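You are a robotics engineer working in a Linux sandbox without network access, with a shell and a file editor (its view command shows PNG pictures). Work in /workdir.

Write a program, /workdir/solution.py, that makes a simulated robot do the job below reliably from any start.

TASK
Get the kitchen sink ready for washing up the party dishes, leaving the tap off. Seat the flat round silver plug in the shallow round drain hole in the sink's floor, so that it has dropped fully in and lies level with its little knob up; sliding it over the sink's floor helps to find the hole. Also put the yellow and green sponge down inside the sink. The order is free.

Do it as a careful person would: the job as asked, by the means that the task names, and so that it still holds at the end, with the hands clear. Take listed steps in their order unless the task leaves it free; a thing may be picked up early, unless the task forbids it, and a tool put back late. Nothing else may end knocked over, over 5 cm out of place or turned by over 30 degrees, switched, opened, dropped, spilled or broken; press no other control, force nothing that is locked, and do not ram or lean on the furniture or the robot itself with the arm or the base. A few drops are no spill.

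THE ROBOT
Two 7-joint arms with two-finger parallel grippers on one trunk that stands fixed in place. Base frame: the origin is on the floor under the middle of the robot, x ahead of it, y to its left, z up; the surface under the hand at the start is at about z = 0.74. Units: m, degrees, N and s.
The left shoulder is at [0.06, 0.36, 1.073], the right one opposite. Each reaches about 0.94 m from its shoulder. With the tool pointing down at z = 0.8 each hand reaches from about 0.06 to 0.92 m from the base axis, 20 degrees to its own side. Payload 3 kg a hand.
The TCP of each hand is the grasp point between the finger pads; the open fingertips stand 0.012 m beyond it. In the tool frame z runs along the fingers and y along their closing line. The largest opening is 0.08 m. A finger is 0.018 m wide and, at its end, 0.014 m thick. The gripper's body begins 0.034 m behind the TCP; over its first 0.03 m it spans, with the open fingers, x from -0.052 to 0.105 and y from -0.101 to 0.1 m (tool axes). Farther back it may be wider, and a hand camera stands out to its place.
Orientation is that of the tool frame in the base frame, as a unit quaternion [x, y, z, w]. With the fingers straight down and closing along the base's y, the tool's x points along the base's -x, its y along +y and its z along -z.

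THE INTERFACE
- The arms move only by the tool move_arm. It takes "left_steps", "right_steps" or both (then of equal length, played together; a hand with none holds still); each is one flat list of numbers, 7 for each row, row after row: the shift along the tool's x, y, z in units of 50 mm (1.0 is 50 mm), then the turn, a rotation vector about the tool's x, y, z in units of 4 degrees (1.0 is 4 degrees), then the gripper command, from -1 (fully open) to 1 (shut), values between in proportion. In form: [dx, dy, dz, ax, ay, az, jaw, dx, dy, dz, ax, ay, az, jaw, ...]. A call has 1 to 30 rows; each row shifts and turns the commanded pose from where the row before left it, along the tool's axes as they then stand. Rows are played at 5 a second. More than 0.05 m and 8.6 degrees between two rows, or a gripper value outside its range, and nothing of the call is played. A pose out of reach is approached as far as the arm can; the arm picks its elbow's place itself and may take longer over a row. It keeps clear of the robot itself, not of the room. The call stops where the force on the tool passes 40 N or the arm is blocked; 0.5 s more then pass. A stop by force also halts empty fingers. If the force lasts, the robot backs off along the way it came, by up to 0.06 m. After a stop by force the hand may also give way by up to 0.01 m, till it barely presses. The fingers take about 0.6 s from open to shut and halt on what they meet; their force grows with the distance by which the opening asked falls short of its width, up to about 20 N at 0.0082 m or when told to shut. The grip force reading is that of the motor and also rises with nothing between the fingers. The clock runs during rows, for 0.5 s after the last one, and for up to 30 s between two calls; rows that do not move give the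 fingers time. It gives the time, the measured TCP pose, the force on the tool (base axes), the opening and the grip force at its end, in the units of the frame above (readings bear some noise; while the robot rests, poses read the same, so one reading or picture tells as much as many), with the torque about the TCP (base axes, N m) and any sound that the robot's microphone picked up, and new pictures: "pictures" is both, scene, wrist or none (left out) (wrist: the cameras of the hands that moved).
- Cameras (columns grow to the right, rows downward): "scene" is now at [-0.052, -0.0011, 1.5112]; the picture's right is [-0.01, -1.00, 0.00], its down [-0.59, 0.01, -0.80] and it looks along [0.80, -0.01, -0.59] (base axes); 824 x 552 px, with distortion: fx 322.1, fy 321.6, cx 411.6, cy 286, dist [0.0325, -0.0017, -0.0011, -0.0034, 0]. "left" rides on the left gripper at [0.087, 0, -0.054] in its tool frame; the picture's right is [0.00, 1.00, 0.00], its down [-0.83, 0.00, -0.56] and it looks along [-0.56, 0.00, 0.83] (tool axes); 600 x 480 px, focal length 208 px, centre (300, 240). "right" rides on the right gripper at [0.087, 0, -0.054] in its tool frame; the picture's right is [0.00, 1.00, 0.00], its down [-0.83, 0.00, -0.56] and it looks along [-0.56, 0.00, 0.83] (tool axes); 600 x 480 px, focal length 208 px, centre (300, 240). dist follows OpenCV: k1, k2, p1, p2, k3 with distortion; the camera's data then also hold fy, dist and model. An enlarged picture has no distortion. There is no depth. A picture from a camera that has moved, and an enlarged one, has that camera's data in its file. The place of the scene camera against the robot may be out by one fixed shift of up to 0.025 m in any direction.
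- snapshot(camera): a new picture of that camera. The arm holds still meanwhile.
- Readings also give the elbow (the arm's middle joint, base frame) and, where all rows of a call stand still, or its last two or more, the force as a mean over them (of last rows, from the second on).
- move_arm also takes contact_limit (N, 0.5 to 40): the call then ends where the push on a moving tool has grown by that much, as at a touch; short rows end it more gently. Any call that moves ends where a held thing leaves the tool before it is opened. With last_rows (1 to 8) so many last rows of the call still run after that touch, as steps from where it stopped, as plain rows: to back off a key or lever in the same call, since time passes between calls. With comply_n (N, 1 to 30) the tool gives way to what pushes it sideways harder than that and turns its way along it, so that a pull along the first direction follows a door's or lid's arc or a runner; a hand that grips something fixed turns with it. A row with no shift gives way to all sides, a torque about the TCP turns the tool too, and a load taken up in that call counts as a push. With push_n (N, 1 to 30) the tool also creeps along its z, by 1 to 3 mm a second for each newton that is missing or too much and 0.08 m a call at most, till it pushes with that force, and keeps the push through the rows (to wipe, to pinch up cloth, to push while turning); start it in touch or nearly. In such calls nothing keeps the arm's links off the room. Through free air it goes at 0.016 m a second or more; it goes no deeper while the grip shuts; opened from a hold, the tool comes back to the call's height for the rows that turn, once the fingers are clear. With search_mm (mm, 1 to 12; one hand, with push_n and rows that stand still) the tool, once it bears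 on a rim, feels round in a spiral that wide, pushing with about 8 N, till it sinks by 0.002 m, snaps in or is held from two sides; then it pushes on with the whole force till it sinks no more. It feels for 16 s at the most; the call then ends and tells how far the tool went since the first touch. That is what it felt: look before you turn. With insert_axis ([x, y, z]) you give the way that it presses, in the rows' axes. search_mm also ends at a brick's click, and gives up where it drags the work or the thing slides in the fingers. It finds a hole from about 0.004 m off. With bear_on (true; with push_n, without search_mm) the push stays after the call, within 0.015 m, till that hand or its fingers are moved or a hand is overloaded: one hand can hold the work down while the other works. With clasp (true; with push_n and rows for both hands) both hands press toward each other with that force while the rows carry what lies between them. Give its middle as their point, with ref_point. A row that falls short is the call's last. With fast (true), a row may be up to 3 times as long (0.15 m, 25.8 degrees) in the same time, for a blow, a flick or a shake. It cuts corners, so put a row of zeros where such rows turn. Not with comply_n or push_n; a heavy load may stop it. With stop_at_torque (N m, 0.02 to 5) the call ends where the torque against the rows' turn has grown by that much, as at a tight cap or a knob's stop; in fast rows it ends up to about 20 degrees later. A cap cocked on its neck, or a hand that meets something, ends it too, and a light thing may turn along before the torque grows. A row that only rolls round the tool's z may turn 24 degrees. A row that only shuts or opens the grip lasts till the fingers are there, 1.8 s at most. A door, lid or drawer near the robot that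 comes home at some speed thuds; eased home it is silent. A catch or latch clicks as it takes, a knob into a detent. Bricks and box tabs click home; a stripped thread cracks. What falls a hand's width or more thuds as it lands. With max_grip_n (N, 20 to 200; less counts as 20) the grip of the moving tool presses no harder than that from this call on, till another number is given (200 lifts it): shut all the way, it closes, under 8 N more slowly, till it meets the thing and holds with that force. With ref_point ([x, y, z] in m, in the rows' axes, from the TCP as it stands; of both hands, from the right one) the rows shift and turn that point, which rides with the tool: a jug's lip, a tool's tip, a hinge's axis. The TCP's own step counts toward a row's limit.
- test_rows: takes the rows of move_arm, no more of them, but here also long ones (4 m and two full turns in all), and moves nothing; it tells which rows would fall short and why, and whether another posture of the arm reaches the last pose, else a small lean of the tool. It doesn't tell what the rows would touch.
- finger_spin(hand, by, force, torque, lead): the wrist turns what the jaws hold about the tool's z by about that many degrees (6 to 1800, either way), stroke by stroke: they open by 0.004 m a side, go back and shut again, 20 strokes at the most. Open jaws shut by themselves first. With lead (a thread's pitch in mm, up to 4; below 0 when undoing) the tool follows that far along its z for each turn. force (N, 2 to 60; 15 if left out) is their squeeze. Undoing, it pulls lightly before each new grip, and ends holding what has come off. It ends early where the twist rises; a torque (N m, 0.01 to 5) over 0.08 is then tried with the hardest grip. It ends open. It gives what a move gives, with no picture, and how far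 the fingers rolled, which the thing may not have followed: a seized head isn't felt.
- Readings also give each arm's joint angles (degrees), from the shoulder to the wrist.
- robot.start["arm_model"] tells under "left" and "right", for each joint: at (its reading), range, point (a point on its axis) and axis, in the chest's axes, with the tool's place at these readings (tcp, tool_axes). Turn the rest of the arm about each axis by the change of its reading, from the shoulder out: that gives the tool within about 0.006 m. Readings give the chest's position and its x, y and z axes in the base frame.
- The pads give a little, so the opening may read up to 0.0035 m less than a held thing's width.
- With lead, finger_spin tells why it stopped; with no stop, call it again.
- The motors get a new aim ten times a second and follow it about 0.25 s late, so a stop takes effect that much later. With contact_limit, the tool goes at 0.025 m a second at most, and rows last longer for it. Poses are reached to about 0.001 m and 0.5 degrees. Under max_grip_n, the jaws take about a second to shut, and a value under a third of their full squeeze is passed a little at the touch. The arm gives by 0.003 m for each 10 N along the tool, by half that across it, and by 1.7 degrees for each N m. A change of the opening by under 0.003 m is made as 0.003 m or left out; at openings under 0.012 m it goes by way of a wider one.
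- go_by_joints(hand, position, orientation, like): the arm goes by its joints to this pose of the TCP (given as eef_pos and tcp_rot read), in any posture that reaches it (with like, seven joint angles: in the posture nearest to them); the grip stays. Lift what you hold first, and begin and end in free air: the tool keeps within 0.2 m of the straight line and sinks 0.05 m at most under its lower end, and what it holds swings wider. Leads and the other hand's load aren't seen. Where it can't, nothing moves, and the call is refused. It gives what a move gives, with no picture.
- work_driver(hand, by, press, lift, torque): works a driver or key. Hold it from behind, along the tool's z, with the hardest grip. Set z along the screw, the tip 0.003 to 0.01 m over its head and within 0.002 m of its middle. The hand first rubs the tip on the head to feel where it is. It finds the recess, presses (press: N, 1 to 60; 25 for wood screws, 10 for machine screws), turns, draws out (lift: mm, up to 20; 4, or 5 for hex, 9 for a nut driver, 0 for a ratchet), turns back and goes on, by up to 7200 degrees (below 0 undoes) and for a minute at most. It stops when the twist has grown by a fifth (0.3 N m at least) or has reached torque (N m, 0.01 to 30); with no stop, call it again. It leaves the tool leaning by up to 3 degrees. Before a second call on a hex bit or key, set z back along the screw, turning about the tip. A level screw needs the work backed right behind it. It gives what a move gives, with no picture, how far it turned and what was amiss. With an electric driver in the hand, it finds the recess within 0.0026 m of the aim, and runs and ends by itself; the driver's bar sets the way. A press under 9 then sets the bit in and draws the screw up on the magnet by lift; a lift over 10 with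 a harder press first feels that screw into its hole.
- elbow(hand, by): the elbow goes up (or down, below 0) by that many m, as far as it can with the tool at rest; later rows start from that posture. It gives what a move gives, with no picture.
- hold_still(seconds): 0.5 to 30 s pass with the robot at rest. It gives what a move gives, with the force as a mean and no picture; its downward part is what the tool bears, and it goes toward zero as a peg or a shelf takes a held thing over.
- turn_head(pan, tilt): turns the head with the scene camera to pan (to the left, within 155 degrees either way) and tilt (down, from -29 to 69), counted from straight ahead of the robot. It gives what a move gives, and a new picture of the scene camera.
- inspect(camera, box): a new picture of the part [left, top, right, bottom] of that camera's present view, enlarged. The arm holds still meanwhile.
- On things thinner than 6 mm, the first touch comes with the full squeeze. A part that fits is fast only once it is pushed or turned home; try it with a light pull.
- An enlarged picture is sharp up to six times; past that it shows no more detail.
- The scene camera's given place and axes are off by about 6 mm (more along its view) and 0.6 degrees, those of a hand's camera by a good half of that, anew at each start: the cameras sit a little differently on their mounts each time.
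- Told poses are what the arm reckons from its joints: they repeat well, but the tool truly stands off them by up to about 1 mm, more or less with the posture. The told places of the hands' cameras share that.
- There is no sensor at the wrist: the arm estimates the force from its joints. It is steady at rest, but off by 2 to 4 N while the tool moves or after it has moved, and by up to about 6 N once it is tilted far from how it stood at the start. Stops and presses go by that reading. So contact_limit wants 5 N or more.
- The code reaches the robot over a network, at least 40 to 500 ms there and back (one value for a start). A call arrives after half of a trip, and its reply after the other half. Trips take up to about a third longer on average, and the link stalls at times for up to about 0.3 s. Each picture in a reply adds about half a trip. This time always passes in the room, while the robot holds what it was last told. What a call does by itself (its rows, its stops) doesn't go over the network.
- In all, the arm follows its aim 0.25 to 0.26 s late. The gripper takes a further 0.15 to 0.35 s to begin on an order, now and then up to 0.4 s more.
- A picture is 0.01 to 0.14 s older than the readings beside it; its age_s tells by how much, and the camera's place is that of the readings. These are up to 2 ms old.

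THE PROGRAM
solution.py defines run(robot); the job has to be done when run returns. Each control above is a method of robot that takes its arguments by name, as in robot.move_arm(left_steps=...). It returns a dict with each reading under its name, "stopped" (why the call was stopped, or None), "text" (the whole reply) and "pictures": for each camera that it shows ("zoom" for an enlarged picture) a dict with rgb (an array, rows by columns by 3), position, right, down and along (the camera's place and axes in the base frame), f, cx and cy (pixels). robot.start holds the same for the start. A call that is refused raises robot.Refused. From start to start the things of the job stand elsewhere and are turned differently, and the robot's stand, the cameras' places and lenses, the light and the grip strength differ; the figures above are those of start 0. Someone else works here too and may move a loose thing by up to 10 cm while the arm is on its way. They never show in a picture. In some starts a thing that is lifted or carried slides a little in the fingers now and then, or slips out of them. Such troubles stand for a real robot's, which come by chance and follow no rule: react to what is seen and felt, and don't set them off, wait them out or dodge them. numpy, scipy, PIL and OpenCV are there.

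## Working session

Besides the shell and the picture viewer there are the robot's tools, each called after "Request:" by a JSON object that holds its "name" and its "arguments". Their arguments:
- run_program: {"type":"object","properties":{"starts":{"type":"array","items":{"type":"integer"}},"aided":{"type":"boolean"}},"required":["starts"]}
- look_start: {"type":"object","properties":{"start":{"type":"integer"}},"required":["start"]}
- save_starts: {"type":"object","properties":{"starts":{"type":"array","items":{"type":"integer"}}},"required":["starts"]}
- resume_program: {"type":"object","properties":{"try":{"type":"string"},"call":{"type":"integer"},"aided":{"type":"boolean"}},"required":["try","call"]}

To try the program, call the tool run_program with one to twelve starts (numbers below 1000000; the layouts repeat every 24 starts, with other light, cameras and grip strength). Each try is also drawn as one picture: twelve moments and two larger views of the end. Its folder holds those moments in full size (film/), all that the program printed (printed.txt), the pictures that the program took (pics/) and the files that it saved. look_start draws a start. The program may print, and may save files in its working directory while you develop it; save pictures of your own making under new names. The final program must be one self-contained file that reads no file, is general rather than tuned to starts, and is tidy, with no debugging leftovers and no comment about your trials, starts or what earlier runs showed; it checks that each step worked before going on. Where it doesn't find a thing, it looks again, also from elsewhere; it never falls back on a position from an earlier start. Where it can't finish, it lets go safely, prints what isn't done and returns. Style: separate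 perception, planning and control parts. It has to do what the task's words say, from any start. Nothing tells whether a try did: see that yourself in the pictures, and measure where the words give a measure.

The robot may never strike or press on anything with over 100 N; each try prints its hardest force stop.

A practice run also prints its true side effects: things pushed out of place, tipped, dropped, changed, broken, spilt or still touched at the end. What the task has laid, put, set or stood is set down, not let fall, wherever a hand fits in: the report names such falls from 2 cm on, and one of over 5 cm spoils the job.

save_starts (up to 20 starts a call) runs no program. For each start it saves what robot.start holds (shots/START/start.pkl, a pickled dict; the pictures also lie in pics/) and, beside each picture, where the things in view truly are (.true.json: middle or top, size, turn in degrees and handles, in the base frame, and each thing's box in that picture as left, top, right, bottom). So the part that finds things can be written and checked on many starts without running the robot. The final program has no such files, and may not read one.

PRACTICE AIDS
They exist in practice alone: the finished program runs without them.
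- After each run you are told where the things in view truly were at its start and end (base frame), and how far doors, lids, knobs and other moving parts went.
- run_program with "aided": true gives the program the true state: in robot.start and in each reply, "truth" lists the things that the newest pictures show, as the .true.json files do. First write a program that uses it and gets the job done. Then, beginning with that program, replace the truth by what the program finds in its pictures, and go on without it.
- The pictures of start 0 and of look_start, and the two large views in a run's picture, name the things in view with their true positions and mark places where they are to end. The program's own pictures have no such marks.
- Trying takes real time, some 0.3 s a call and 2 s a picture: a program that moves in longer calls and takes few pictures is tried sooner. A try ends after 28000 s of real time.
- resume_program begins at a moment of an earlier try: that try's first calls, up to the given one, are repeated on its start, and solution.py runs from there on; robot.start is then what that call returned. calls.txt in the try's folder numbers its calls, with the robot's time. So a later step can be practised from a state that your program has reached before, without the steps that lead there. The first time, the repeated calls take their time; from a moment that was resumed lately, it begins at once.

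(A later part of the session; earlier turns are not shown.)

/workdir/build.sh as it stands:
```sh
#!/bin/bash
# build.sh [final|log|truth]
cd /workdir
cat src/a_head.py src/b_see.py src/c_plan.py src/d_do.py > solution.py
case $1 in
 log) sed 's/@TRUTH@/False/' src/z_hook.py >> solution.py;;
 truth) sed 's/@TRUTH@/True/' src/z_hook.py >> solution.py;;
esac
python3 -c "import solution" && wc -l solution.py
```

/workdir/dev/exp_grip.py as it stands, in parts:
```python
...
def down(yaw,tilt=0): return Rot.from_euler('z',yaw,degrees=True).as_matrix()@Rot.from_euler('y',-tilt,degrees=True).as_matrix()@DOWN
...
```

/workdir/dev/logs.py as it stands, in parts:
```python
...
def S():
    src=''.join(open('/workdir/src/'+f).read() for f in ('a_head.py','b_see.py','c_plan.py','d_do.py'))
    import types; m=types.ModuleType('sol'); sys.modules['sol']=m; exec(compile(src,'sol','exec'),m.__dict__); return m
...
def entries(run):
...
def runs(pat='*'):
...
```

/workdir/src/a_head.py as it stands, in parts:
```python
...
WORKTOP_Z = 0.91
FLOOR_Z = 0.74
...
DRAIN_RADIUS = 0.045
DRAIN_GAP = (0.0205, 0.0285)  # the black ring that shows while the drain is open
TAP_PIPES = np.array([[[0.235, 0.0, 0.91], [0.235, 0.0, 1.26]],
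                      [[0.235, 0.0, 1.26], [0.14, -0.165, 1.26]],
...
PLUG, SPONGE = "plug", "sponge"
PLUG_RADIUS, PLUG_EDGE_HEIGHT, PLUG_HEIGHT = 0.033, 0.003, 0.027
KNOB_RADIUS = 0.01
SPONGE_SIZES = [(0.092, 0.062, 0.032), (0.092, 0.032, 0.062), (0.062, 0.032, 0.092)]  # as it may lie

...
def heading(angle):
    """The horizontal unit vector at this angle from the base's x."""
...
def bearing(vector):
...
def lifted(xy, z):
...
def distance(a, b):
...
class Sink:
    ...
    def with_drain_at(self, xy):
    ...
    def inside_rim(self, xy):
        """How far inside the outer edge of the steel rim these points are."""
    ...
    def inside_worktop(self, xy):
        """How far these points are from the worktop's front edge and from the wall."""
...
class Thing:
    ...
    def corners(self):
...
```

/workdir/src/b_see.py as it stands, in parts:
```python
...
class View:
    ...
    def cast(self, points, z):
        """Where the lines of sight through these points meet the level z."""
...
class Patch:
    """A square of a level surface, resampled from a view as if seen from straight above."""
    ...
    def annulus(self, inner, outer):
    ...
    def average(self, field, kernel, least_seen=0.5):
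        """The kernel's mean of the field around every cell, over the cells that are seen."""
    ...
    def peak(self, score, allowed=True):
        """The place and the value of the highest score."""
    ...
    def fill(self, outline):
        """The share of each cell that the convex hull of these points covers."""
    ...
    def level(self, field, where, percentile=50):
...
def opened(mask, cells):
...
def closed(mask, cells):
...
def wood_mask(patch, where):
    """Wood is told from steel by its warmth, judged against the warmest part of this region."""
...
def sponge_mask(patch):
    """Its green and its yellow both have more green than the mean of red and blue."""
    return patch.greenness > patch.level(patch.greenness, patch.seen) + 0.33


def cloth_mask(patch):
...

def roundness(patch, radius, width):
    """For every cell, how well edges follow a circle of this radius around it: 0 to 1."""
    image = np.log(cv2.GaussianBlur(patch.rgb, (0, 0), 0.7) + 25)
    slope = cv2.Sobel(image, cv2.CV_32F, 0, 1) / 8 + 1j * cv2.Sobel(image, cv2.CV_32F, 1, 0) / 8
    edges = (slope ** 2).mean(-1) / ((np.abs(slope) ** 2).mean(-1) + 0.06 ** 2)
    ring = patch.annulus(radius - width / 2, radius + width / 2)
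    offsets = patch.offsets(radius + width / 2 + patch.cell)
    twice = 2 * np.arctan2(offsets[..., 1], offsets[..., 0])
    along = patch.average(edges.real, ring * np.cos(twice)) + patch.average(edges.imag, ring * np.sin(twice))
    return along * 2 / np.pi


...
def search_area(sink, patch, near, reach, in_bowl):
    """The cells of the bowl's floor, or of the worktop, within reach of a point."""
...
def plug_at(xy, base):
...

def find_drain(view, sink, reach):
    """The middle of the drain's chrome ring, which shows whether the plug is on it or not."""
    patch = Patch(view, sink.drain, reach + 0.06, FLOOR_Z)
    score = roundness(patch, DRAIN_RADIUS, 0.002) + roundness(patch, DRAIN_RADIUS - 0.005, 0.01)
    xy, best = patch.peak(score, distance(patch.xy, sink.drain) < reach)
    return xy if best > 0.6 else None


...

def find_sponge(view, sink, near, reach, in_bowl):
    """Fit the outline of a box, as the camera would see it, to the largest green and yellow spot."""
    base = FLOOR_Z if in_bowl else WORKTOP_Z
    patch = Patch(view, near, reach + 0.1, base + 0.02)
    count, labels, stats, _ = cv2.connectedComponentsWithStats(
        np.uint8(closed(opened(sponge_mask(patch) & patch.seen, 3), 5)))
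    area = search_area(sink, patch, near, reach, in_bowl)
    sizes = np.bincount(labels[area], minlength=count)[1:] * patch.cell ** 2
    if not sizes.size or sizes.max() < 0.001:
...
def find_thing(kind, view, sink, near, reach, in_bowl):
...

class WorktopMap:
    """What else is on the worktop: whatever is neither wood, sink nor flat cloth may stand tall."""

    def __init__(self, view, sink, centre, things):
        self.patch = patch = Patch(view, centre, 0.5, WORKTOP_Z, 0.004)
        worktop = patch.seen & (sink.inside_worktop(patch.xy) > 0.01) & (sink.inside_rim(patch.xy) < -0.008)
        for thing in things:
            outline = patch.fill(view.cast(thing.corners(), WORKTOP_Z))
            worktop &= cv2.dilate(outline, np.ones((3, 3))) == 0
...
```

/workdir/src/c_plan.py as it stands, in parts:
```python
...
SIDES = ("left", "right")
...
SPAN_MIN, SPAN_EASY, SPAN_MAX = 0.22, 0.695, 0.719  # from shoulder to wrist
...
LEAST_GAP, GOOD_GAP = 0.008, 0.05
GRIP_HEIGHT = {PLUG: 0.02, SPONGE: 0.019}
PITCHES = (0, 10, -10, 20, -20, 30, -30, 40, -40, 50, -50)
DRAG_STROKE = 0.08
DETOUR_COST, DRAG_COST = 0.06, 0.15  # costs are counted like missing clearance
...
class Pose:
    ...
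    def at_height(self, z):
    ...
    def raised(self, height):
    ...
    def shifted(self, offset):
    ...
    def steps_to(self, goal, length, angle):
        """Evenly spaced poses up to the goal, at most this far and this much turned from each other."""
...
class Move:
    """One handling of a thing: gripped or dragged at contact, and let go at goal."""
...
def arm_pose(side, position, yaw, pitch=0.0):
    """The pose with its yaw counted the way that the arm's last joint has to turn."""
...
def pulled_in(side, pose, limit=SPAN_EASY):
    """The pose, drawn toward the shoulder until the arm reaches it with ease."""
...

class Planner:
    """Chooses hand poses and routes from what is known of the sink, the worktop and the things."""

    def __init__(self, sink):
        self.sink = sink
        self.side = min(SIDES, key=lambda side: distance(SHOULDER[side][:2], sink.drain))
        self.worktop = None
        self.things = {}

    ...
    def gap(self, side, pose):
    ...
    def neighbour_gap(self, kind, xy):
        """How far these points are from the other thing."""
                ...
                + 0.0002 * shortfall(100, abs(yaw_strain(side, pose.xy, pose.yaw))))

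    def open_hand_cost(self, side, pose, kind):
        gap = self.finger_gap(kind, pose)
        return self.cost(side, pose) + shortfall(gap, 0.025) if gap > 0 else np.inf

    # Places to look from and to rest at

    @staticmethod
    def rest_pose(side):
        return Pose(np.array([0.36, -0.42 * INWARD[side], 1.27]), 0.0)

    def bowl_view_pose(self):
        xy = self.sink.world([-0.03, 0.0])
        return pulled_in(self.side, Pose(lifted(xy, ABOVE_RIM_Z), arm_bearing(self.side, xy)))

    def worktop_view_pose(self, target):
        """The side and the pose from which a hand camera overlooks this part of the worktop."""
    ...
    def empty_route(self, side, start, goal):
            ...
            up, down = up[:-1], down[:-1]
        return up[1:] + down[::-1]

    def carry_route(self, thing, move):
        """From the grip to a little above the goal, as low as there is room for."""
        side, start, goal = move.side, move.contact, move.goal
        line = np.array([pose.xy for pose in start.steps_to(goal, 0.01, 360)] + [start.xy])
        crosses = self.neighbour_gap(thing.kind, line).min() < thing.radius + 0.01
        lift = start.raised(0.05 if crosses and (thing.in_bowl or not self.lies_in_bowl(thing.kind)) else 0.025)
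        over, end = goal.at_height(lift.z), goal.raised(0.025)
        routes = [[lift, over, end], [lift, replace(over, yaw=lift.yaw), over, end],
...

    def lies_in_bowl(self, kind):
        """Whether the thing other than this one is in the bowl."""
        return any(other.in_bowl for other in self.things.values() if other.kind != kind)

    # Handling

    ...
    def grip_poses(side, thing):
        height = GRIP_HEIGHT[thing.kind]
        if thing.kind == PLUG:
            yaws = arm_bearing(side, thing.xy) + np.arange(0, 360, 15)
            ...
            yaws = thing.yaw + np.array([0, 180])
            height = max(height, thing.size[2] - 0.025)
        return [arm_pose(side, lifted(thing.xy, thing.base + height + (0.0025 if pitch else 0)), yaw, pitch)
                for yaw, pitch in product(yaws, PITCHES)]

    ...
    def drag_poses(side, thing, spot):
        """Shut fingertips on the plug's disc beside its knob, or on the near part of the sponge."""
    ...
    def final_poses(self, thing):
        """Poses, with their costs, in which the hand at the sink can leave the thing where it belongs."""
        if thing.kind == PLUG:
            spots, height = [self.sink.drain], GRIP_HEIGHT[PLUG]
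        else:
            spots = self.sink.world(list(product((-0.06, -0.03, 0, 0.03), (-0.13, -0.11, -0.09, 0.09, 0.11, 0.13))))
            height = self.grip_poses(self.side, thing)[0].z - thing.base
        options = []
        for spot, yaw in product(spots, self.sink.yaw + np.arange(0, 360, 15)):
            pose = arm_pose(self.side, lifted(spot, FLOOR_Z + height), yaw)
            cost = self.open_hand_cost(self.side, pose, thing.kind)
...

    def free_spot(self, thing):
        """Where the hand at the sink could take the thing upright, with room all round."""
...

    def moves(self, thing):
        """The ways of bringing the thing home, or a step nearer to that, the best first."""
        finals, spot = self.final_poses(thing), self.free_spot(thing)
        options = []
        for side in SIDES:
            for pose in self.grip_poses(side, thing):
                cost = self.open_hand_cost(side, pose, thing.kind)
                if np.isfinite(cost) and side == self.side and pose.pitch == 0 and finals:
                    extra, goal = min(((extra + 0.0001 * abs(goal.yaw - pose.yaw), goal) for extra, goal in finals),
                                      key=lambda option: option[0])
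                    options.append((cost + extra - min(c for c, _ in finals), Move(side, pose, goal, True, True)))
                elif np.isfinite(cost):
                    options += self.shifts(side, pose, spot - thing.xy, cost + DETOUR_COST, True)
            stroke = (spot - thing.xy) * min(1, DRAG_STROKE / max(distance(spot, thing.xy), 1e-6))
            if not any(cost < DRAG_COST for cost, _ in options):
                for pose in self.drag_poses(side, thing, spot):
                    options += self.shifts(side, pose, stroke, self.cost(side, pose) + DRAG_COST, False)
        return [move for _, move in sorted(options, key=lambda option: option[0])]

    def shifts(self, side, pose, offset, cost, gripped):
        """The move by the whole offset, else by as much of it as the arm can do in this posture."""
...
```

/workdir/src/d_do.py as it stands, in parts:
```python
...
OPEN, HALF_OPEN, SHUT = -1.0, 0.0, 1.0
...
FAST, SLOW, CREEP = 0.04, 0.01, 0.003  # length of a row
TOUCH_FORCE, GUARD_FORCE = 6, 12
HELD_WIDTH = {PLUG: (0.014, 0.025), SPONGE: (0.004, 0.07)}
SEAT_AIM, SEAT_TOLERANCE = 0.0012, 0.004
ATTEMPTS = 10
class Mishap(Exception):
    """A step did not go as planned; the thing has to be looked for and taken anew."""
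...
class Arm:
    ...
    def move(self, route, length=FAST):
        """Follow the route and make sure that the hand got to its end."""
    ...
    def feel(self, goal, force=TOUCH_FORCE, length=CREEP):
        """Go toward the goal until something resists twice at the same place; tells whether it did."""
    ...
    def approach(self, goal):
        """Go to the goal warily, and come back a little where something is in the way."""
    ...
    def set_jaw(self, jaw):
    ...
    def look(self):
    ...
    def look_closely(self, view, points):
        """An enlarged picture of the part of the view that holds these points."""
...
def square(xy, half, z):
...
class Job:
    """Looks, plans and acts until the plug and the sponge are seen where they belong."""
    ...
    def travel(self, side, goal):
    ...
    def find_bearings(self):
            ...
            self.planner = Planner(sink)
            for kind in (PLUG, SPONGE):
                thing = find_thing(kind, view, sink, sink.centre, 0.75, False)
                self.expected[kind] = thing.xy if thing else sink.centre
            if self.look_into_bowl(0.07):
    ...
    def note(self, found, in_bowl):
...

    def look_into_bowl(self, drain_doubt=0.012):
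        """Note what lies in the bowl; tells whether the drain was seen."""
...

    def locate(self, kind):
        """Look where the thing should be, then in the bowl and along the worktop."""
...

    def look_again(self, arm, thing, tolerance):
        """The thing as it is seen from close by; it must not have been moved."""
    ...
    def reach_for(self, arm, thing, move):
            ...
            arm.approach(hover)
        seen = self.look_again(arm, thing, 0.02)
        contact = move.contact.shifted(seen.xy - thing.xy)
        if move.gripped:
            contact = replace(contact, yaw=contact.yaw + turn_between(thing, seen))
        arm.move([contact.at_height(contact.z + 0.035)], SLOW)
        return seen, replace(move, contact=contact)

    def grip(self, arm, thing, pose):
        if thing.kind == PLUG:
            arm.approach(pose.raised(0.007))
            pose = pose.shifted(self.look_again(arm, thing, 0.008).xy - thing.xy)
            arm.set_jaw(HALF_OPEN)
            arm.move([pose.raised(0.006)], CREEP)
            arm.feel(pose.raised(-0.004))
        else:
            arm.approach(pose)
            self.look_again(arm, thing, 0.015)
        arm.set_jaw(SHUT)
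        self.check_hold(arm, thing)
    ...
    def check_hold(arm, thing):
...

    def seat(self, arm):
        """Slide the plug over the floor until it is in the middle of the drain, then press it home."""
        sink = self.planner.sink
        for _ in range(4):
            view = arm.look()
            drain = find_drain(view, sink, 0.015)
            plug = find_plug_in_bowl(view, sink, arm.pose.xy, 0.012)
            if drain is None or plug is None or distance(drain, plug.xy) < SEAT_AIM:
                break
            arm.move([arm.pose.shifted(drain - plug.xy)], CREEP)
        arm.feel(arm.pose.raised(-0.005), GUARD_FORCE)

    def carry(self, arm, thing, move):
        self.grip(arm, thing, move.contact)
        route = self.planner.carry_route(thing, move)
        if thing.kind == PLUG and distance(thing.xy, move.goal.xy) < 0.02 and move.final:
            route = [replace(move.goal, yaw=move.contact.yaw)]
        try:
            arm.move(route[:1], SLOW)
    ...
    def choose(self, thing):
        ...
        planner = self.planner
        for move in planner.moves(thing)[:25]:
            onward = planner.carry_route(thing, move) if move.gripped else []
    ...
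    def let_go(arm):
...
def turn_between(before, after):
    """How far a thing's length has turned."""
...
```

```bash
cd /workdir && cp -r src src_v1 && python3 - <<'EOF'
import re
def sub(f,a,b,cnt=1):
    s=open(f).read(); assert a in s,(f,a); open(f,'w').write(s.replace(a,b,cnt))
def between(f,a,b,new):
    s=open(f).read(); i=s.index(a); j=s.index(b,i); open(f,'w').write(s[:i]+new+s[j:])
A,B,C,D=('src/'+x for x in('a_head.py','b_see.py','c_plan.py','d_do.py'))
sub(A,'DRAIN_GAP = (0.0205, 0.0285)  # the black ring that shows while the drain is open\n',
 'DRAIN_RINGS = [(0.01, 0.018), (0.0205, 0.0285), (0.031, 0.039)]  # bright, black and bright while it is open\n')
sub(A,'''PLUG_RADIUS, PLUG_EDGE_HEIGHT, PLUG_HEIGHT = 0.033, 0.003, 0.027
KNOB_RADIUS = 0.01
''','''PLUG_RADIUS, PLUG_HEIGHT = 0.034, 0.027
PLUG_CIRCLES = [(PLUG_RADIUS, 0.002), (0.028, 0.005), (0.009, 0.024)]  # radius and height: edge, shoulder, knob
''')
between(B,'def find_drain','class WorktopMap','''def find_drain(view, sink, reach, least_showing=0.8):
    """The middle of the drain's black ring, unless too much of it is covered."""
    patch = Patch(view, sink.drain, reach + 0.06, FLOOR_Z)
    dark = patch.brightness < patch.level(patch.brightness, patch.seen) - 0.7
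    inside, ring, outside = (patch.average(dark, patch.annulus(*radii)) for radii in DRAIN_RINGS)
    xy, best = patch.peak(ring - (inside + outside) / 2, distance(patch.xy, sink.drain) < reach)
    return xy if best > least_showing else None


def grey_spot(patch, sink):
    """For every cell, how much it looks like the middle of a grey disc that lies on the wood."""
    worktop = (sink.inside_worktop(patch.xy) > 0) & (sink.inside_rim(patch.xy) < 0)
    wood = wood_mask(patch, worktop)
    dark = patch.brightness < patch.level(patch.brightness, wood & worktop) - 0.9
    grey = worktop & ~(wood | dark | sponge_mask(patch) | cloth_mask(patch))
    return (patch.average(grey, patch.annulus(-1, PLUG_RADIUS - 0.003), 0.8)
            - patch.average(grey, patch.annulus(PLUG_RADIUS + 0.001, PLUG_RADIUS + 0.013)))


def plug_spots(view, sink, near, reach, in_bowl, least_score):
    """Up to three places, the best first, where the picture shows the circles of an upright plug."""
    base = FLOOR_Z if in_bowl else WORKTOP_Z
    patch = Patch(view, near, reach + 0.06, base)
    score = sum(roundness(Patch(view, near, reach + 0.06, base + height, patch.cell), radius)
                for radius, height in PLUG_CIRCLES)
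    allowed = search_area(sink, patch, near, reach, in_bowl)
    if not in_bowl:
        score += grey_spot(patch, sink)
    elif find_drain(view, sink, 0.008, 0.45) is not None:
        allowed &= distance(patch.xy, sink.drain) > 0.018
    spots = []
    while len(spots) < 3:
        xy, best = patch.peak(score, allowed)
        if best < least_score:
            break
        spots.append(xy)
        allowed &= distance(patch.xy, xy) > PLUG_RADIUS
    return spots


def find_plug(view, sink, near, reach, in_bowl, least_score=1.15):
    spots = plug_spots(view, sink, near, reach, in_bowl, least_score)
    return plug_at(spots[0], FLOOR_Z if in_bowl else WORKTOP_Z) if spots else None


def sponge_misfit(patch, spot, sponge):
    """How badly the sponge's outline, as the camera would see it, matches the spot: 0 to 1."""
    outline = patch.fill(patch.view.cast(sponge.corners(), patch.z)) * patch.seen
    return 1 - np.minimum(outline, spot).sum() / max(np.maximum(outline, spot).sum(), 1)


def find_sponge(view, sink, near, reach, in_bowl):
    """Fit a box to the largest green and yellow spot."""
    base = FLOOR_Z if in_bowl else WORKTOP_Z
    patch = Patch(view, near, reach + 0.1, base + 0.02)
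    count, labels = cv2.connectedComponents(np.uint8(sponge_spot(patch)))
    area = search_area(sink, patch, near, reach, in_bowl)
    sizes = np.bincount(labels[area], minlength=count)[1:] * patch.cell ** 2
    if not sizes.size or sizes.max() < 0.001:
        return None
    middle = patch.xy[labels == 1 + np.argmax(sizes)].mean(0)
    patch = Patch(view, middle, 0.12, base + 0.02, max(patch.cell, 0.001))
    spot = sponge_spot(patch)

    def sponge(size, values):
        return Thing(SPONGE, middle + values[:2] / 1000, base, size, values[2])

    def misfit(values, size):
        return sponge_misfit(patch, spot, sponge(size, values))

    fits = []
    for handicap, size in zip((0, 0.06, 0.06), SPONGE_SIZES):
        start = min((np.array([0.0, 0.0, yaw]) for yaw in range(0, 180, 10)), key=lambda v: misfit(v, size))
        fit = minimize(misfit, start, (size,), "Nelder-Mead",
                       options=dict(initial_simplex=start + 8 * np.eye(4, 3), xatol=0.3, fatol=0.001))
        fits.append((fit.fun + handicap, sponge(size, fit.x)))
    error, best = min(fits, key=lambda fit: fit[0])
    return best if error < 0.45 else None


def find_again(view, sink, thing):
    """The thing as it is seen from close by, if it still lies about where it did."""
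    if thing.kind == PLUG:
        return find_plug(view, sink, thing.xy, 0.04, thing.in_bowl, 0.6)
    return find_sponge(view, sink, thing.xy, 0.04, thing.in_bowl)


def lies_in_place(view, sink, thing):
    """Whether the thing is where it was, seen from so near that only a part of it shows."""
    if thing.kind == PLUG:
        plug = find_again(view, sink, thing)
        return plug is not None and distance(plug.xy, thing.xy) < 0.012
    patch = Patch(view, thing.xy, 0.12, thing.base + 0.02, 0.001)
    return sponge_misfit(patch, sponge_spot(patch), thing) < 0.45


''')
sub(B,'''    return patch.greenness > patch.level(patch.greenness, patch.seen) + 0.33

''','''    return patch.greenness > patch.level(patch.greenness, patch.seen, 30) + 0.35


def sponge_spot(patch):
    return closed(opened(sponge_mask(patch), 3), 5) & patch.seen

''')
sub(B,'''def roundness(patch, radius, width):
    """For every cell, how well edges follow a circle of this radius around it: 0 to 1."""
''','''def roundness(patch, radius):
    """For every cell, how well edges follow a circle of this radius around it: 0 to 1."""
    width = max(0.002, 1.5 * patch.cell)
''')
sub(C,'''        return up[1:] + down[::-1]
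''','''        across = [pulled_in(side, pose, SPAN_EASY + 0.005) for pose in up[-1].steps_to(down[-1], 0.2, 35)[:-1]]
        return up[1:] + across + down[::-1]
''')
between(C,'    def moves(self','    def shifts','''    def moves(self, thing):
        """The best ways of bringing the thing home, or a step nearer to that, the very best first."""
        finals, spot = self.final_poses(thing), self.free_spot(thing)
        stroke = (spot - thing.xy) * min(1, DRAG_STROKE / max(distance(spot, thing.xy), 1e-6))
        grips, drags = [], []
        for side in SIDES:
            for pose in self.grip_poses(side, thing):
                cost = self.open_hand_cost(side, pose, thing.kind)
                if np.isfinite(cost) and side == self.side and pose.pitch == 0 and finals:
                    extra, goal = cheapest([(extra + 0.0001 * abs(goal.yaw - pose.yaw), goal)
                                            for extra, goal in finals])[0]
                    grips.append((cost + extra - cheapest(finals)[0][0], Move(side, pose, goal, True, True)))
                else:
                    grips += self.shifts(side, pose, spot - thing.xy, cost + DETOUR_COST, True)
            for pose in self.drag_poses(side, thing, spot):
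                drags += self.shifts(side, pose, stroke, self.cost(side, pose) + DRAG_COST, False)
        return [move for _, move in cheapest(cheapest(grips)[:20] + cheapest(drags)[:10])]

''')
sub(C,'''class Planner:''','''def cheapest(options):
    """Pairs of a cost and a choice, sorted by their cost."""
    return sorted(options, key=lambda option: option[0])


class Planner:''')
sub(D,'SEAT_AIM, SEAT_TOLERANCE = 0.0012, 0.004','SEAT_AIM, SEAT_TOLERANCE = 0.002, 0.004')
sub(D,'''            for kind in (PLUG, SPONGE):
                thing = find_thing(kind, view, sink, sink.centre, 0.75, False)
''','''            for kind, find in ((PLUG, find_plug), (SPONGE, find_sponge)):
                thing = find(view, sink, sink.centre, 0.75, False)
''')
between(D,'    def look_into_bowl','    def locate','''    def pick_out_plug(self, arm, view, near, reach, in_bowl):
        """Enlarge the places that may show the plug, until one of them does."""
        sink = self.planner.sink
        for spot in plug_spots(view, sink, near, reach, in_bowl, 0.7):
            close = arm.look_closely(view, square(spot, 0.07, FLOOR_Z if in_bowl else WORKTOP_Z))
            plug = find_plug(close, sink, spot, 0.015, in_bowl)
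            if plug:
                return plug
        return None

    def look_into_bowl(self, drain_doubt=0.012):
        """Note what lies in the bowl; tells whether the open drain was seen."""
        planner = self.planner
        arm = self.travel(planner.side, planner.bowl_view_pose())
        arm.set_jaw(OPEN)
        view = arm.look()
        drain = find_drain(arm.look_closely(view, square(planner.sink.drain, drain_doubt + 0.06, FLOOR_Z)),
                           planner.sink, drain_doubt)
        if drain is not None:
            planner.sink = planner.sink.with_drain_at(drain)
        self.note({PLUG: self.pick_out_plug(arm, view, planner.sink.centre, 0.26, True),
                   SPONGE: find_sponge(view, planner.sink, planner.sink.centre, 0.26, True)}, True)
        return drain is not None

    def look_at_worktop(self, spot):
        planner = self.planner
        arm = self.travel(*planner.worktop_view_pose(spot))
        arm.set_jaw(OPEN)
        view = arm.look()
        found = {}
        if not planner.lies_in_bowl(PLUG):
            found[PLUG] = self.pick_out_plug(arm, view, spot, 0.35, False)
        if not planner.lies_in_bowl(SPONGE):
            found[SPONGE] = find_sponge(view, planner.sink, spot, 0.35, False)
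        self.note(found, False)
        planner.worktop = WorktopMap(view, planner.sink, spot, [thing for thing in found.values() if thing])

''')
between(C,'    def lies_in_bowl','    # Handling','''    def lies_in_bowl(self, kind):
        return kind in self.things and self.things[kind].in_bowl

''')
sub(C,'''        crosses = self.neighbour_gap(thing.kind, line).min() < thing.radius + 0.01
        lift = start.raised(0.05 if crosses and (thing.in_bowl or not self.lies_in_bowl(thing.kind)) else 0.025)
''','''        lift = start.raised(0.025)
        for other in self.things.values():
            if other.kind != thing.kind and distance(line, other.xy).min() < other.radius + thing.radius + 0.01:
                lift = lift.at_height(max(lift.z, start.z + other.base + other.size[2] + 0.015 - thing.base))
''')
between(D,'    def look_again','    # Handling','')
sub(D,'''        seen = self.look_again(arm, thing, 0.02)
''','''        seen = find_again(arm.look(), self.planner.sink, thing)
        if seen is None or distance(seen.xy, thing.xy) > 0.02 or abs(turn_between(thing, seen)) > 15:
            raise Mishap("it is no longer where it was seen")
''')
between(D,'    def grip(self','    @staticmethod\n    def check_hold','''    def grip(self, arm, thing, pose):
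        arm.approach(pose.raised(0.007) if thing.kind == PLUG else pose)
        if not lies_in_place(arm.look(), self.planner.sink, thing):
            raise Mishap("it is no longer between the fingers")
        if thing.kind == PLUG:
            arm.set_jaw(HALF_OPEN)
            arm.feel(pose.raised(-0.004))
        arm.set_jaw(SHUT)
        self.check_hold(arm, thing)

''')
between(D,'    def seat(self','    def carry','''    def seat(self, arm):
        """Press the plug home and let go; while it is seen off the drain's middle, slide it by that much."""
        for slides_left in (2, 1, 0):
            held = arm.pose
            arm.feel(held.raised(-0.005), GUARD_FORCE)
            self.let_go(arm)
            if not slides_left:
                return
            self.look_into_bowl()
            plug = self.planner.things.get(PLUG)
            if plug is None or not SEAT_AIM < distance(plug.xy, self.planner.sink.drain) < 0.015:
                return
            self.travel(arm.side, held.raised(0.035))
            self.grip(arm, plug, held)
            arm.move([arm.pose.shifted(self.planner.sink.drain - plug.xy)], CREEP)

''')
sub(D,'''        if thing.kind == PLUG and distance(thing.xy, move.goal.xy) < 0.02 and move.final:
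            route = [replace(move.goal, yaw=move.contact.yaw)]
''','')
sub(D,'for move in planner.moves(thing)[:25]:','for move in planner.moves(thing):')
EOF
cat > src/z_hook.py <<'EOF'


# ---- development hook (not part of the final program)
import pickle as _pk
_LOG = []
_STATE = dict(truth={}, n=0, last=None)
def _syaw(t):
    c = np.array(t['corners'])[:, :2]; e = max([c[1] - c[0], c[2] - c[1]], key=np.linalg.norm); return bearing(e)
class _Spy:
    def __init__(s, r): s._r = r; s.start = r.start; s.Refused = r.Refused; s._take(r.start)
    def _take(s, rep):
        if rep.get('pictures') and rep.get('truth') is not None:
            new = {t['name']: t for t in rep['truth']}
            _STATE['truth'] = {**_STATE['truth'], **new} if 'zoom' in rep['pictures'] else new
    def __getattr__(s, name):
        f = getattr(s._r, name)
        def g(**k):
            rep = f(**k); _STATE['n'] += 1; s._take(rep)
            if name == 'move_arm':
                h = 'left' if 'left_steps' in k else 'right'; _STATE['last'] = rep
                print('  #%d t%.1f %s rows %d %s -> %s w %.4f F %s %s' % (_STATE['n'], rep['time'], h[0], len(k[h + '_steps']) // 7, k.get('contact_limit', ''), rep[h + '_eef_pos'], rep[h + '_gripper_width'], rep[h + '_force'], (rep['stopped'] or '')[:90]))
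            if name == 'test_rows' and 'every row' not in rep['text']: print('  #%d test' % _STATE['n'], rep['text'][:300].replace('\n', ' '))
            for cam, p in (rep.get('pictures') or {}).items():
                l = _STATE['last'] or s.start
                _LOG.append(dict(n=_STATE['n'], cam=cam, src=k.get('camera'), pic={a: b for a, b in p.items() if a != 'rgb'}, truth=_STATE['truth'], calls=[],
                                 read={a: b for a, b in l.items() if a.endswith(('_pos', '_rot', '_width'))}))
            return rep
        return g
_run, _choose = run, Job.choose
def _err(kind, got):
    t = _STATE['truth'].get(kind)
    if not t: return 'no truth'
    txt = 'true %s tilt %s top %s' % (t['centre'], t.get('tilt'), t.get('top_z'))
    if got is None: return txt
    e = 'err %s' % np.round((got.xy - t['centre'][:2]) * 1000, 1).tolist()
    if kind == SPONGE and 'corners' in t: e += ' yaw %d h %.3f' % ((got.yaw - _syaw(t) + 90) % 180 - 90, got.size[2])
    return e + ' ' + txt
def _wrap(name, kind):
    f = globals()[name]
    def g(view, sink, near, reach, in_bowl, *a):
        got = f(view, sink, near, reach, in_bowl, *a)
        _LOG[-1]['calls'].append((name, sink.centre, sink.yaw, near, reach, in_bowl))
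        if name != 'plug_spots': print('    see #%d' % _STATE['n'], name[5:], 'bowl' if in_bowl else 'top', 'r%.3f' % reach, got and np.round(got.xy, 4), _err(kind, got))
        return got
    globals()[name] = g
_wrap('find_plug', PLUG); _wrap('find_sponge', SPONGE); _wrap('plug_spots', PLUG)
_lies, _find_drain = lies_in_place, find_drain
def lies_in_place(view, sink, thing):
    ok = _lies(view, sink, thing); _LOG[-1]['calls'].append(('place', sink.centre, sink.yaw, thing.__dict__, 0, thing.in_bowl))
    print('    in place', thing.kind, ok, _err(thing.kind, thing)); return ok
def find_drain(view, sink, reach, *a):
    got = _find_drain(view, sink, reach, *a); t = _STATE['truth'].get('kitchen sink plug hole')
    if a: return got
    if t: _STATE['drain'] = np.array(t['top'][:2])
    true = _STATE.get('drain')
    _LOG[-1]['calls'].append(('drain', sink.centre, sink.yaw, sink.drain, reach, True))
    print('    see drain', None if got is None else np.round(got, 4), 'err', None if got is None or true is None else np.round((got - true) * 1000, 1))
    return got
def _pp(p): return '%s y%.0f p%.0f' % (np.round(p.position, 3), p.yaw, p.pitch)
def _c(self, thing):
    m = _choose(self, thing)
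    if m: print('MOVE', thing.kind, m.side, 'grip' if m.gripped else 'DRAG', 'final' if m.final else 'stage', _pp(m.contact), '->', _pp(m.goal), 'gaps %.3f %.3f' % (self.planner.gap(m.side, m.contact), self.planner.gap(m.side, m.goal)))
    return m
Job.choose = _c
def run(robot):
    _LOG.clear(); _STATE.update(truth={}, n=0, last=None, drain=None)
    try: _run(_Spy(robot))
    finally: _pk.dump(_LOG, open('log.pkl', 'wb'))
EOF
./build.sh log
cat > dev/t8.py <<'EOF'
import sys; sys.path.insert(0,'dev')
from logs import *
s=sol
def syaw(t):
    c = np.array(t['corners'])[:, :2]; e = max([c[1] - c[0], c[2] - c[1]], key=np.linalg.norm); return s.bearing(e)
for r in runs(sys.argv[1]):
    for e in entries(r):
        for c in e['calls']:
            if c[0] not in('sponge','find_sponge'): continue
            sink=s.Sink(c[1],c[2]); v=view(e); near,reach,inb=c[3:]; t=e['truth'].get('sponge')
            base=s.FLOOR_Z if inb else s.WORKTOP_Z; h=v.origin[2]-base
            got=s.find_sponge(v,sink,near,reach,inb)
            there=t and (t['centre'][2]<0.86)==inb and s.distance(t['centre'][:2],near)<reach
            txt=''
            if there:
                th=s.Thing('sponge',np.array(t['centre'][:2]),base,s.SPONGE_SIZES[0],syaw(t)); p=s.Patch(v,th.xy,0.12,base+0.02,0.001); sp=s.sponge_spot(p)
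                txt='misfit %.2f'%s.sponge_misfit(p,sp,th)+' moved '+' '.join('%.2f'%s.sponge_misfit(p,sp,s.replace(th,xy=th.xy+0.025*s.heading(th.yaw+a))) for a in (0,90,180,270))
                if got: txt+=' err %s %d %.3f'%(np.round((got.xy-th.xy)*1000),s.turn_between(th,got),got.size[2])
            if there or got: print(e['file'][14:].replace('/pics',''),'B' if inb else 'W','h%.2f'%h,bool(there),bool(got),txt)
EOF
python3 dev/t8.py '01[13]*' | sort -k3,3 | awk '!(/011_start0/ && /B h0.31/)' 
```

```text
1251 solution.py
011_start0/195_right.png W h0.07 True True misfit 0.03 moved 0.24 0.47 0.25 0.49 err [-11.  -1.] -61 0.032
013_start13/061_right.png W h0.07 True True misfit 0.03 moved 0.25 0.48 0.20 0.46 err [-4. -9.] 65 0.032
013_start18/053_right.png W h0.07 True True misfit 0.21 moved 0.33 0.55 0.41 0.52 err [-15.  -0.] -32 0.032
013_start22/102_left.png W h0.07 True True misfit 0.16 moved 0.32 0.54 0.34 0.47 err [-0. 14.] 37 0.032
013_start22/123_right.png W h0.07 True True misfit 0.02 moved 0.24 0.46 0.23 0.50 err [-6. 11.] 61 0.032
013_start7/075_left.png W h0.07 True True misfit 0.04 moved 0.21 0.47 0.26 0.48 err [-12.  -5.] -54 0.032
013_start7/054_left.png W h0.09 True True misfit 0.03 moved 0.27 0.48 0.26 0.48 err [-8. -7.] -63 0.032
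013_start18/030_left.png W h0.10 True True misfit 0.08 moved 0.29 0.49 0.33 0.48 err [2. 6.] 73 0.032
011_start0/192_right.png W h0.13 True True misfit 0.12 moved 0.42 0.52 0.37 0.62 err [-3.  3.] 0 0.032
013_start13/058_right.png W h0.13 True True misfit 0.08 moved 0.41 0.57 0.36 0.56 err [-1.  2.] 0 0.032
013_start18/050_right.png W h0.13 True True misfit 0.19 moved 0.44 0.61 0.40 0.60 err [-3.  7.] 0 0.032
013_start22/099_left.png W h0.13 True True misfit 0.15 moved 0.44 0.62 0.36 0.58 err [-7.  3.] -1 0.032
013_start22/120_right.png W h0.13 True True misfit 0.07 moved 0.39 0.56 0.35 0.57 err [-2.  2.] 0 0.032
013_start7/072_left.png W h0.13 True True misfit 0.07 moved 0.39 0.54 0.38 0.59 err [-2.  1.] 0 0.032
013_start7/051_left.png W h0.15 True True misfit 0.06 moved 0.39 0.54 0.38 0.58 err [-2.  1.] 0 0.032
013_start18/027_left.png W h0.16 True True misfit 0.15 moved 0.32 0.59 0.48 0.55 err [ 2. -7.] 0 0.032
013_start13/076_zoom.png B h0.31 True True misfit 0.06 moved 0.35 0.54 0.42 0.53 err [ 0. -2.] 0 0.032
013_start13/079_zoom.png B h0.31 True True misfit 0.07 moved 0.35 0.55 0.42 0.52 err [-0. -2.] 0 0.032
013_start18/066_zoom.png B h0.31 True True misfit 0.13 moved 0.43 0.49 0.41 0.60 err [2. 3.] 1 0.032
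013_start18/070_zoom.png B h0.31 True True misfit 0.13 moved 0.43 0.49 0.41 0.60 err [2. 3.] 1 0.032
013_start18/084_zoom.png B h0.31 True True misfit 0.13 moved 0.43 0.49 0.41 0.60 err [2. 3.] 1 0.032
013_start22/136_zoom.png B h0.31 True True misfit 0.11 moved 0.42 0.58 0.42 0.48 err [-4. -0.] 0 0.032
013_start22/139_zoom.png B h0.31 True True misfit 0.11 moved 0.42 0.58 0.42 0.48 err [-4. -0.] 0 0.032
013_start7/089_zoom.png B h0.31 True True misfit 0.05 moved 0.43 0.51 0.45 0.56 err [0. 2.] 0 0.032
013_start7/092_zoom.png B h0.31 True True misfit 0.05 moved 0.43 0.51 0.44 0.56 err [0. 1.] 0 0.032
011_start0/012_left.png W h0.34 True True misfit 0.10 moved 0.45 0.58 0.45 0.47 err [-1. -3.] 0 0.032
011_start0/030_left.png W h0.34 True True misfit 0.11 moved 0.45 0.59 0.46 0.47 err [-1. -3.] 0 0.032
011_start0/044_left.png W h0.34 True True misfit 0.10 moved 0.45 0.58 0.45 0.47 err [-1. -3.] 0 0.032
011_start0/067_right.png W h0.34 True True misfit 0.13 moved 0.46 0.47 0.31 0.54 err [-6.  3.] 0 0.032
011_start0/084_right.png W h0.34 True True misfit 0.12 moved 0.46 0.47 0.32 0.53 err [-6.  2.] 0 0.032
011_start0/100_right.png W h0.34 True True misfit 0.12 moved 0.46 0.47 0.32 0.53 err [-5.  2.] 0 0.032
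011_start0/116_right.png W h0.34 True True misfit 0.13 moved 0.46 0.47 0.32 0.54 err [-6.  2.] 0 0.032
011_start0/140_left.png W h0.34 True True misfit 0.11 moved 0.44 0.60 0.40 0.49 err [-2. -3.] -1 0.032
011_start0/188_right.png W h0.34 True True misfit 0.12 moved 0.46 0.51 0.34 0.56 err [-5.  2.] 0 0.032
013_start13/010_right.png W h0.34 True True misfit 0.06 moved 0.40 0.58 0.36 0.56 err [-1.  2.] 0 0.032
013_start13/020_right.png W h0.34 True True misfit 0.06 moved 0.41 0.58 0.36 0.56 err [-1.  2.] 0 0.032
013_start13/053_right.png W h0.34 True True misfit 0.04 moved 0.40 0.51 0.41 0.51 err [-0. -1.] 0 0.032
013_start18/009_right.png W h0.34 True True misfit 0.21 moved 0.31 0.51 0.51 0.51 err [ 0. -9.] -6 0.032
013_start18/022_left.png W h0.34 True True misfit 0.10 moved 0.36 0.51 0.46 0.54 err [ 3. -3.] 0 0.032
013_start18/045_right.png W h0.34 True True misfit 0.11 moved 0.42 0.47 0.47 0.55 err [ 3. -3.] 0 0.032
013_start22/010_right.png W h0.34 True True misfit 0.09 moved 0.58 0.57 0.41 0.35 err [-12. -11.] 2 0.062
013_start22/033_right.png W h0.34 True True misfit 0.08 moved 0.53 0.50 0.41 0.32 err [-10. -12.] 1 0.062
013_start22/060_right.png W h0.34 True True misfit 0.12 moved 0.48 0.51 0.41 0.41 err [-4. -2.] 1 0.032
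013_start22/094_left.png W h0.34 True True misfit 0.10 moved 0.43 0.54 0.39 0.56 err [-2.  2.] 2 0.032
013_start22/115_right.png W h0.34 True True misfit 0.12 moved 0.48 0.55 0.47 0.43 err [-4. -3.] 0 0.032
013_start7/010_left.png W h0.34 True True misfit 0.07 moved 0.45 0.50 0.45 0.58 err [-0.  2.] 0 0.032
013_start7/046_left.png W h0.34 True True misfit 0.04 moved 0.42 0.54 0.42 0.58 err [-1.  0.] 0 0.032
013_start7/067_left.png W h0.34 True True misfit 0.07 moved 0.42 0.54 0.37 0.56 err [-2. -1.] 1 0.032
013_start22/004_scene.png W h0.58 True True misfit 0.29 moved 0.57 0.46 0.16 0.57 err [-13.  12.] 0 0.032
013_start13/004_scene.png W h0.59 True True misfit 0.42 moved 0.05 0.61 0.69 0.62 err [  4. -24.] 0 0.032
013_start7/004_scene.png W h0.59 True True misfit 0.12 moved 0.38 0.53 0.43 0.41 err [ 1. -4.] 2 0.032
011_start0/004_scene.png W h0.60 True True misfit 0.27 moved 0.49 0.33 0.44 0.67 err [ 3. 11.] 3 0.032
013_start18/003_scene.png W h0.61 True True misfit 0.52 moved 0.63 0.25 0.69 0.73 err [35.  8.] -3 0.032
```

```bash
cd /workdir && cat > dev/ed.py <<'EOF'
A,B,C,D,Z=('/workdir/src/'+x for x in('a_head.py','b_see.py','c_plan.py','d_do.py','z_hook.py'))
def sub(f,a,b,cnt=1):
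    s=open(f).read(); assert a in s,(f,a); open(f,'w').write(s.replace(a,b,cnt))
def between(f,a,b,new):
    s=open(f).read(); i=s.index(a); j=s.index(b,i); open(f,'w').write(s[:i]+new+s[j:])
EOF
python3 - <<'EOF'
import sys; sys.path.insert(0,'dev')
from ed import *
sub(B,'sponge_spot(patch), thing) < 0.45','sponge_spot(patch), thing) < 0.36')
sub(B,'zip((0, 0.06, 0.06)','zip((0, 0.12, 0.12)')
sub(C,'''GRIP_HEIGHT = {PLUG: 0.02, SPONGE: 0.019}
''','')
sub(C,'''def cheapest(options):''','''def grip_height(thing):
    return 0.02 if thing.kind == PLUG else max(0.019, thing.size[2] - 0.025)


def cheapest(options):''')
sub(C,'''        height = GRIP_HEIGHT[thing.kind]
        if thing.kind == PLUG:''','''        if thing.kind == PLUG:''')
sub(C,'''            height = max(height, thing.size[2] - 0.025)
        return [arm_pose(side, lifted(thing.xy, thing.base + height + (0.0025 if pitch else 0)), yaw, pitch)
''','''        z = thing.base + grip_height(thing)
        return [arm_pose(side, lifted(thing.xy, z + (0.0025 if pitch else 0)), yaw, pitch)
''')
sub(C,'spots, height = [self.sink.drain], GRIP_HEIGHT[PLUG]','spots = [self.sink.drain]')
sub(C,'''            height = self.grip_poses(self.side, thing)[0].z - thing.base
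''','')
sub(C,'lifted(spot, FLOOR_Z + height), yaw)','lifted(spot, FLOOR_Z + grip_height(thing)), yaw)')
sub(D,'''        contact = move.contact.shifted(seen.xy - thing.xy)
''','''        rise = grip_height(seen) - grip_height(thing)
        contact = move.contact.shifted(seen.xy - thing.xy).raised(rise)
''')
sub(D,'replace(move, contact=contact)','replace(move, contact=contact, goal=move.goal.raised(rise))')
EOF
./build.sh log
```

```text
1253 solution.py
```

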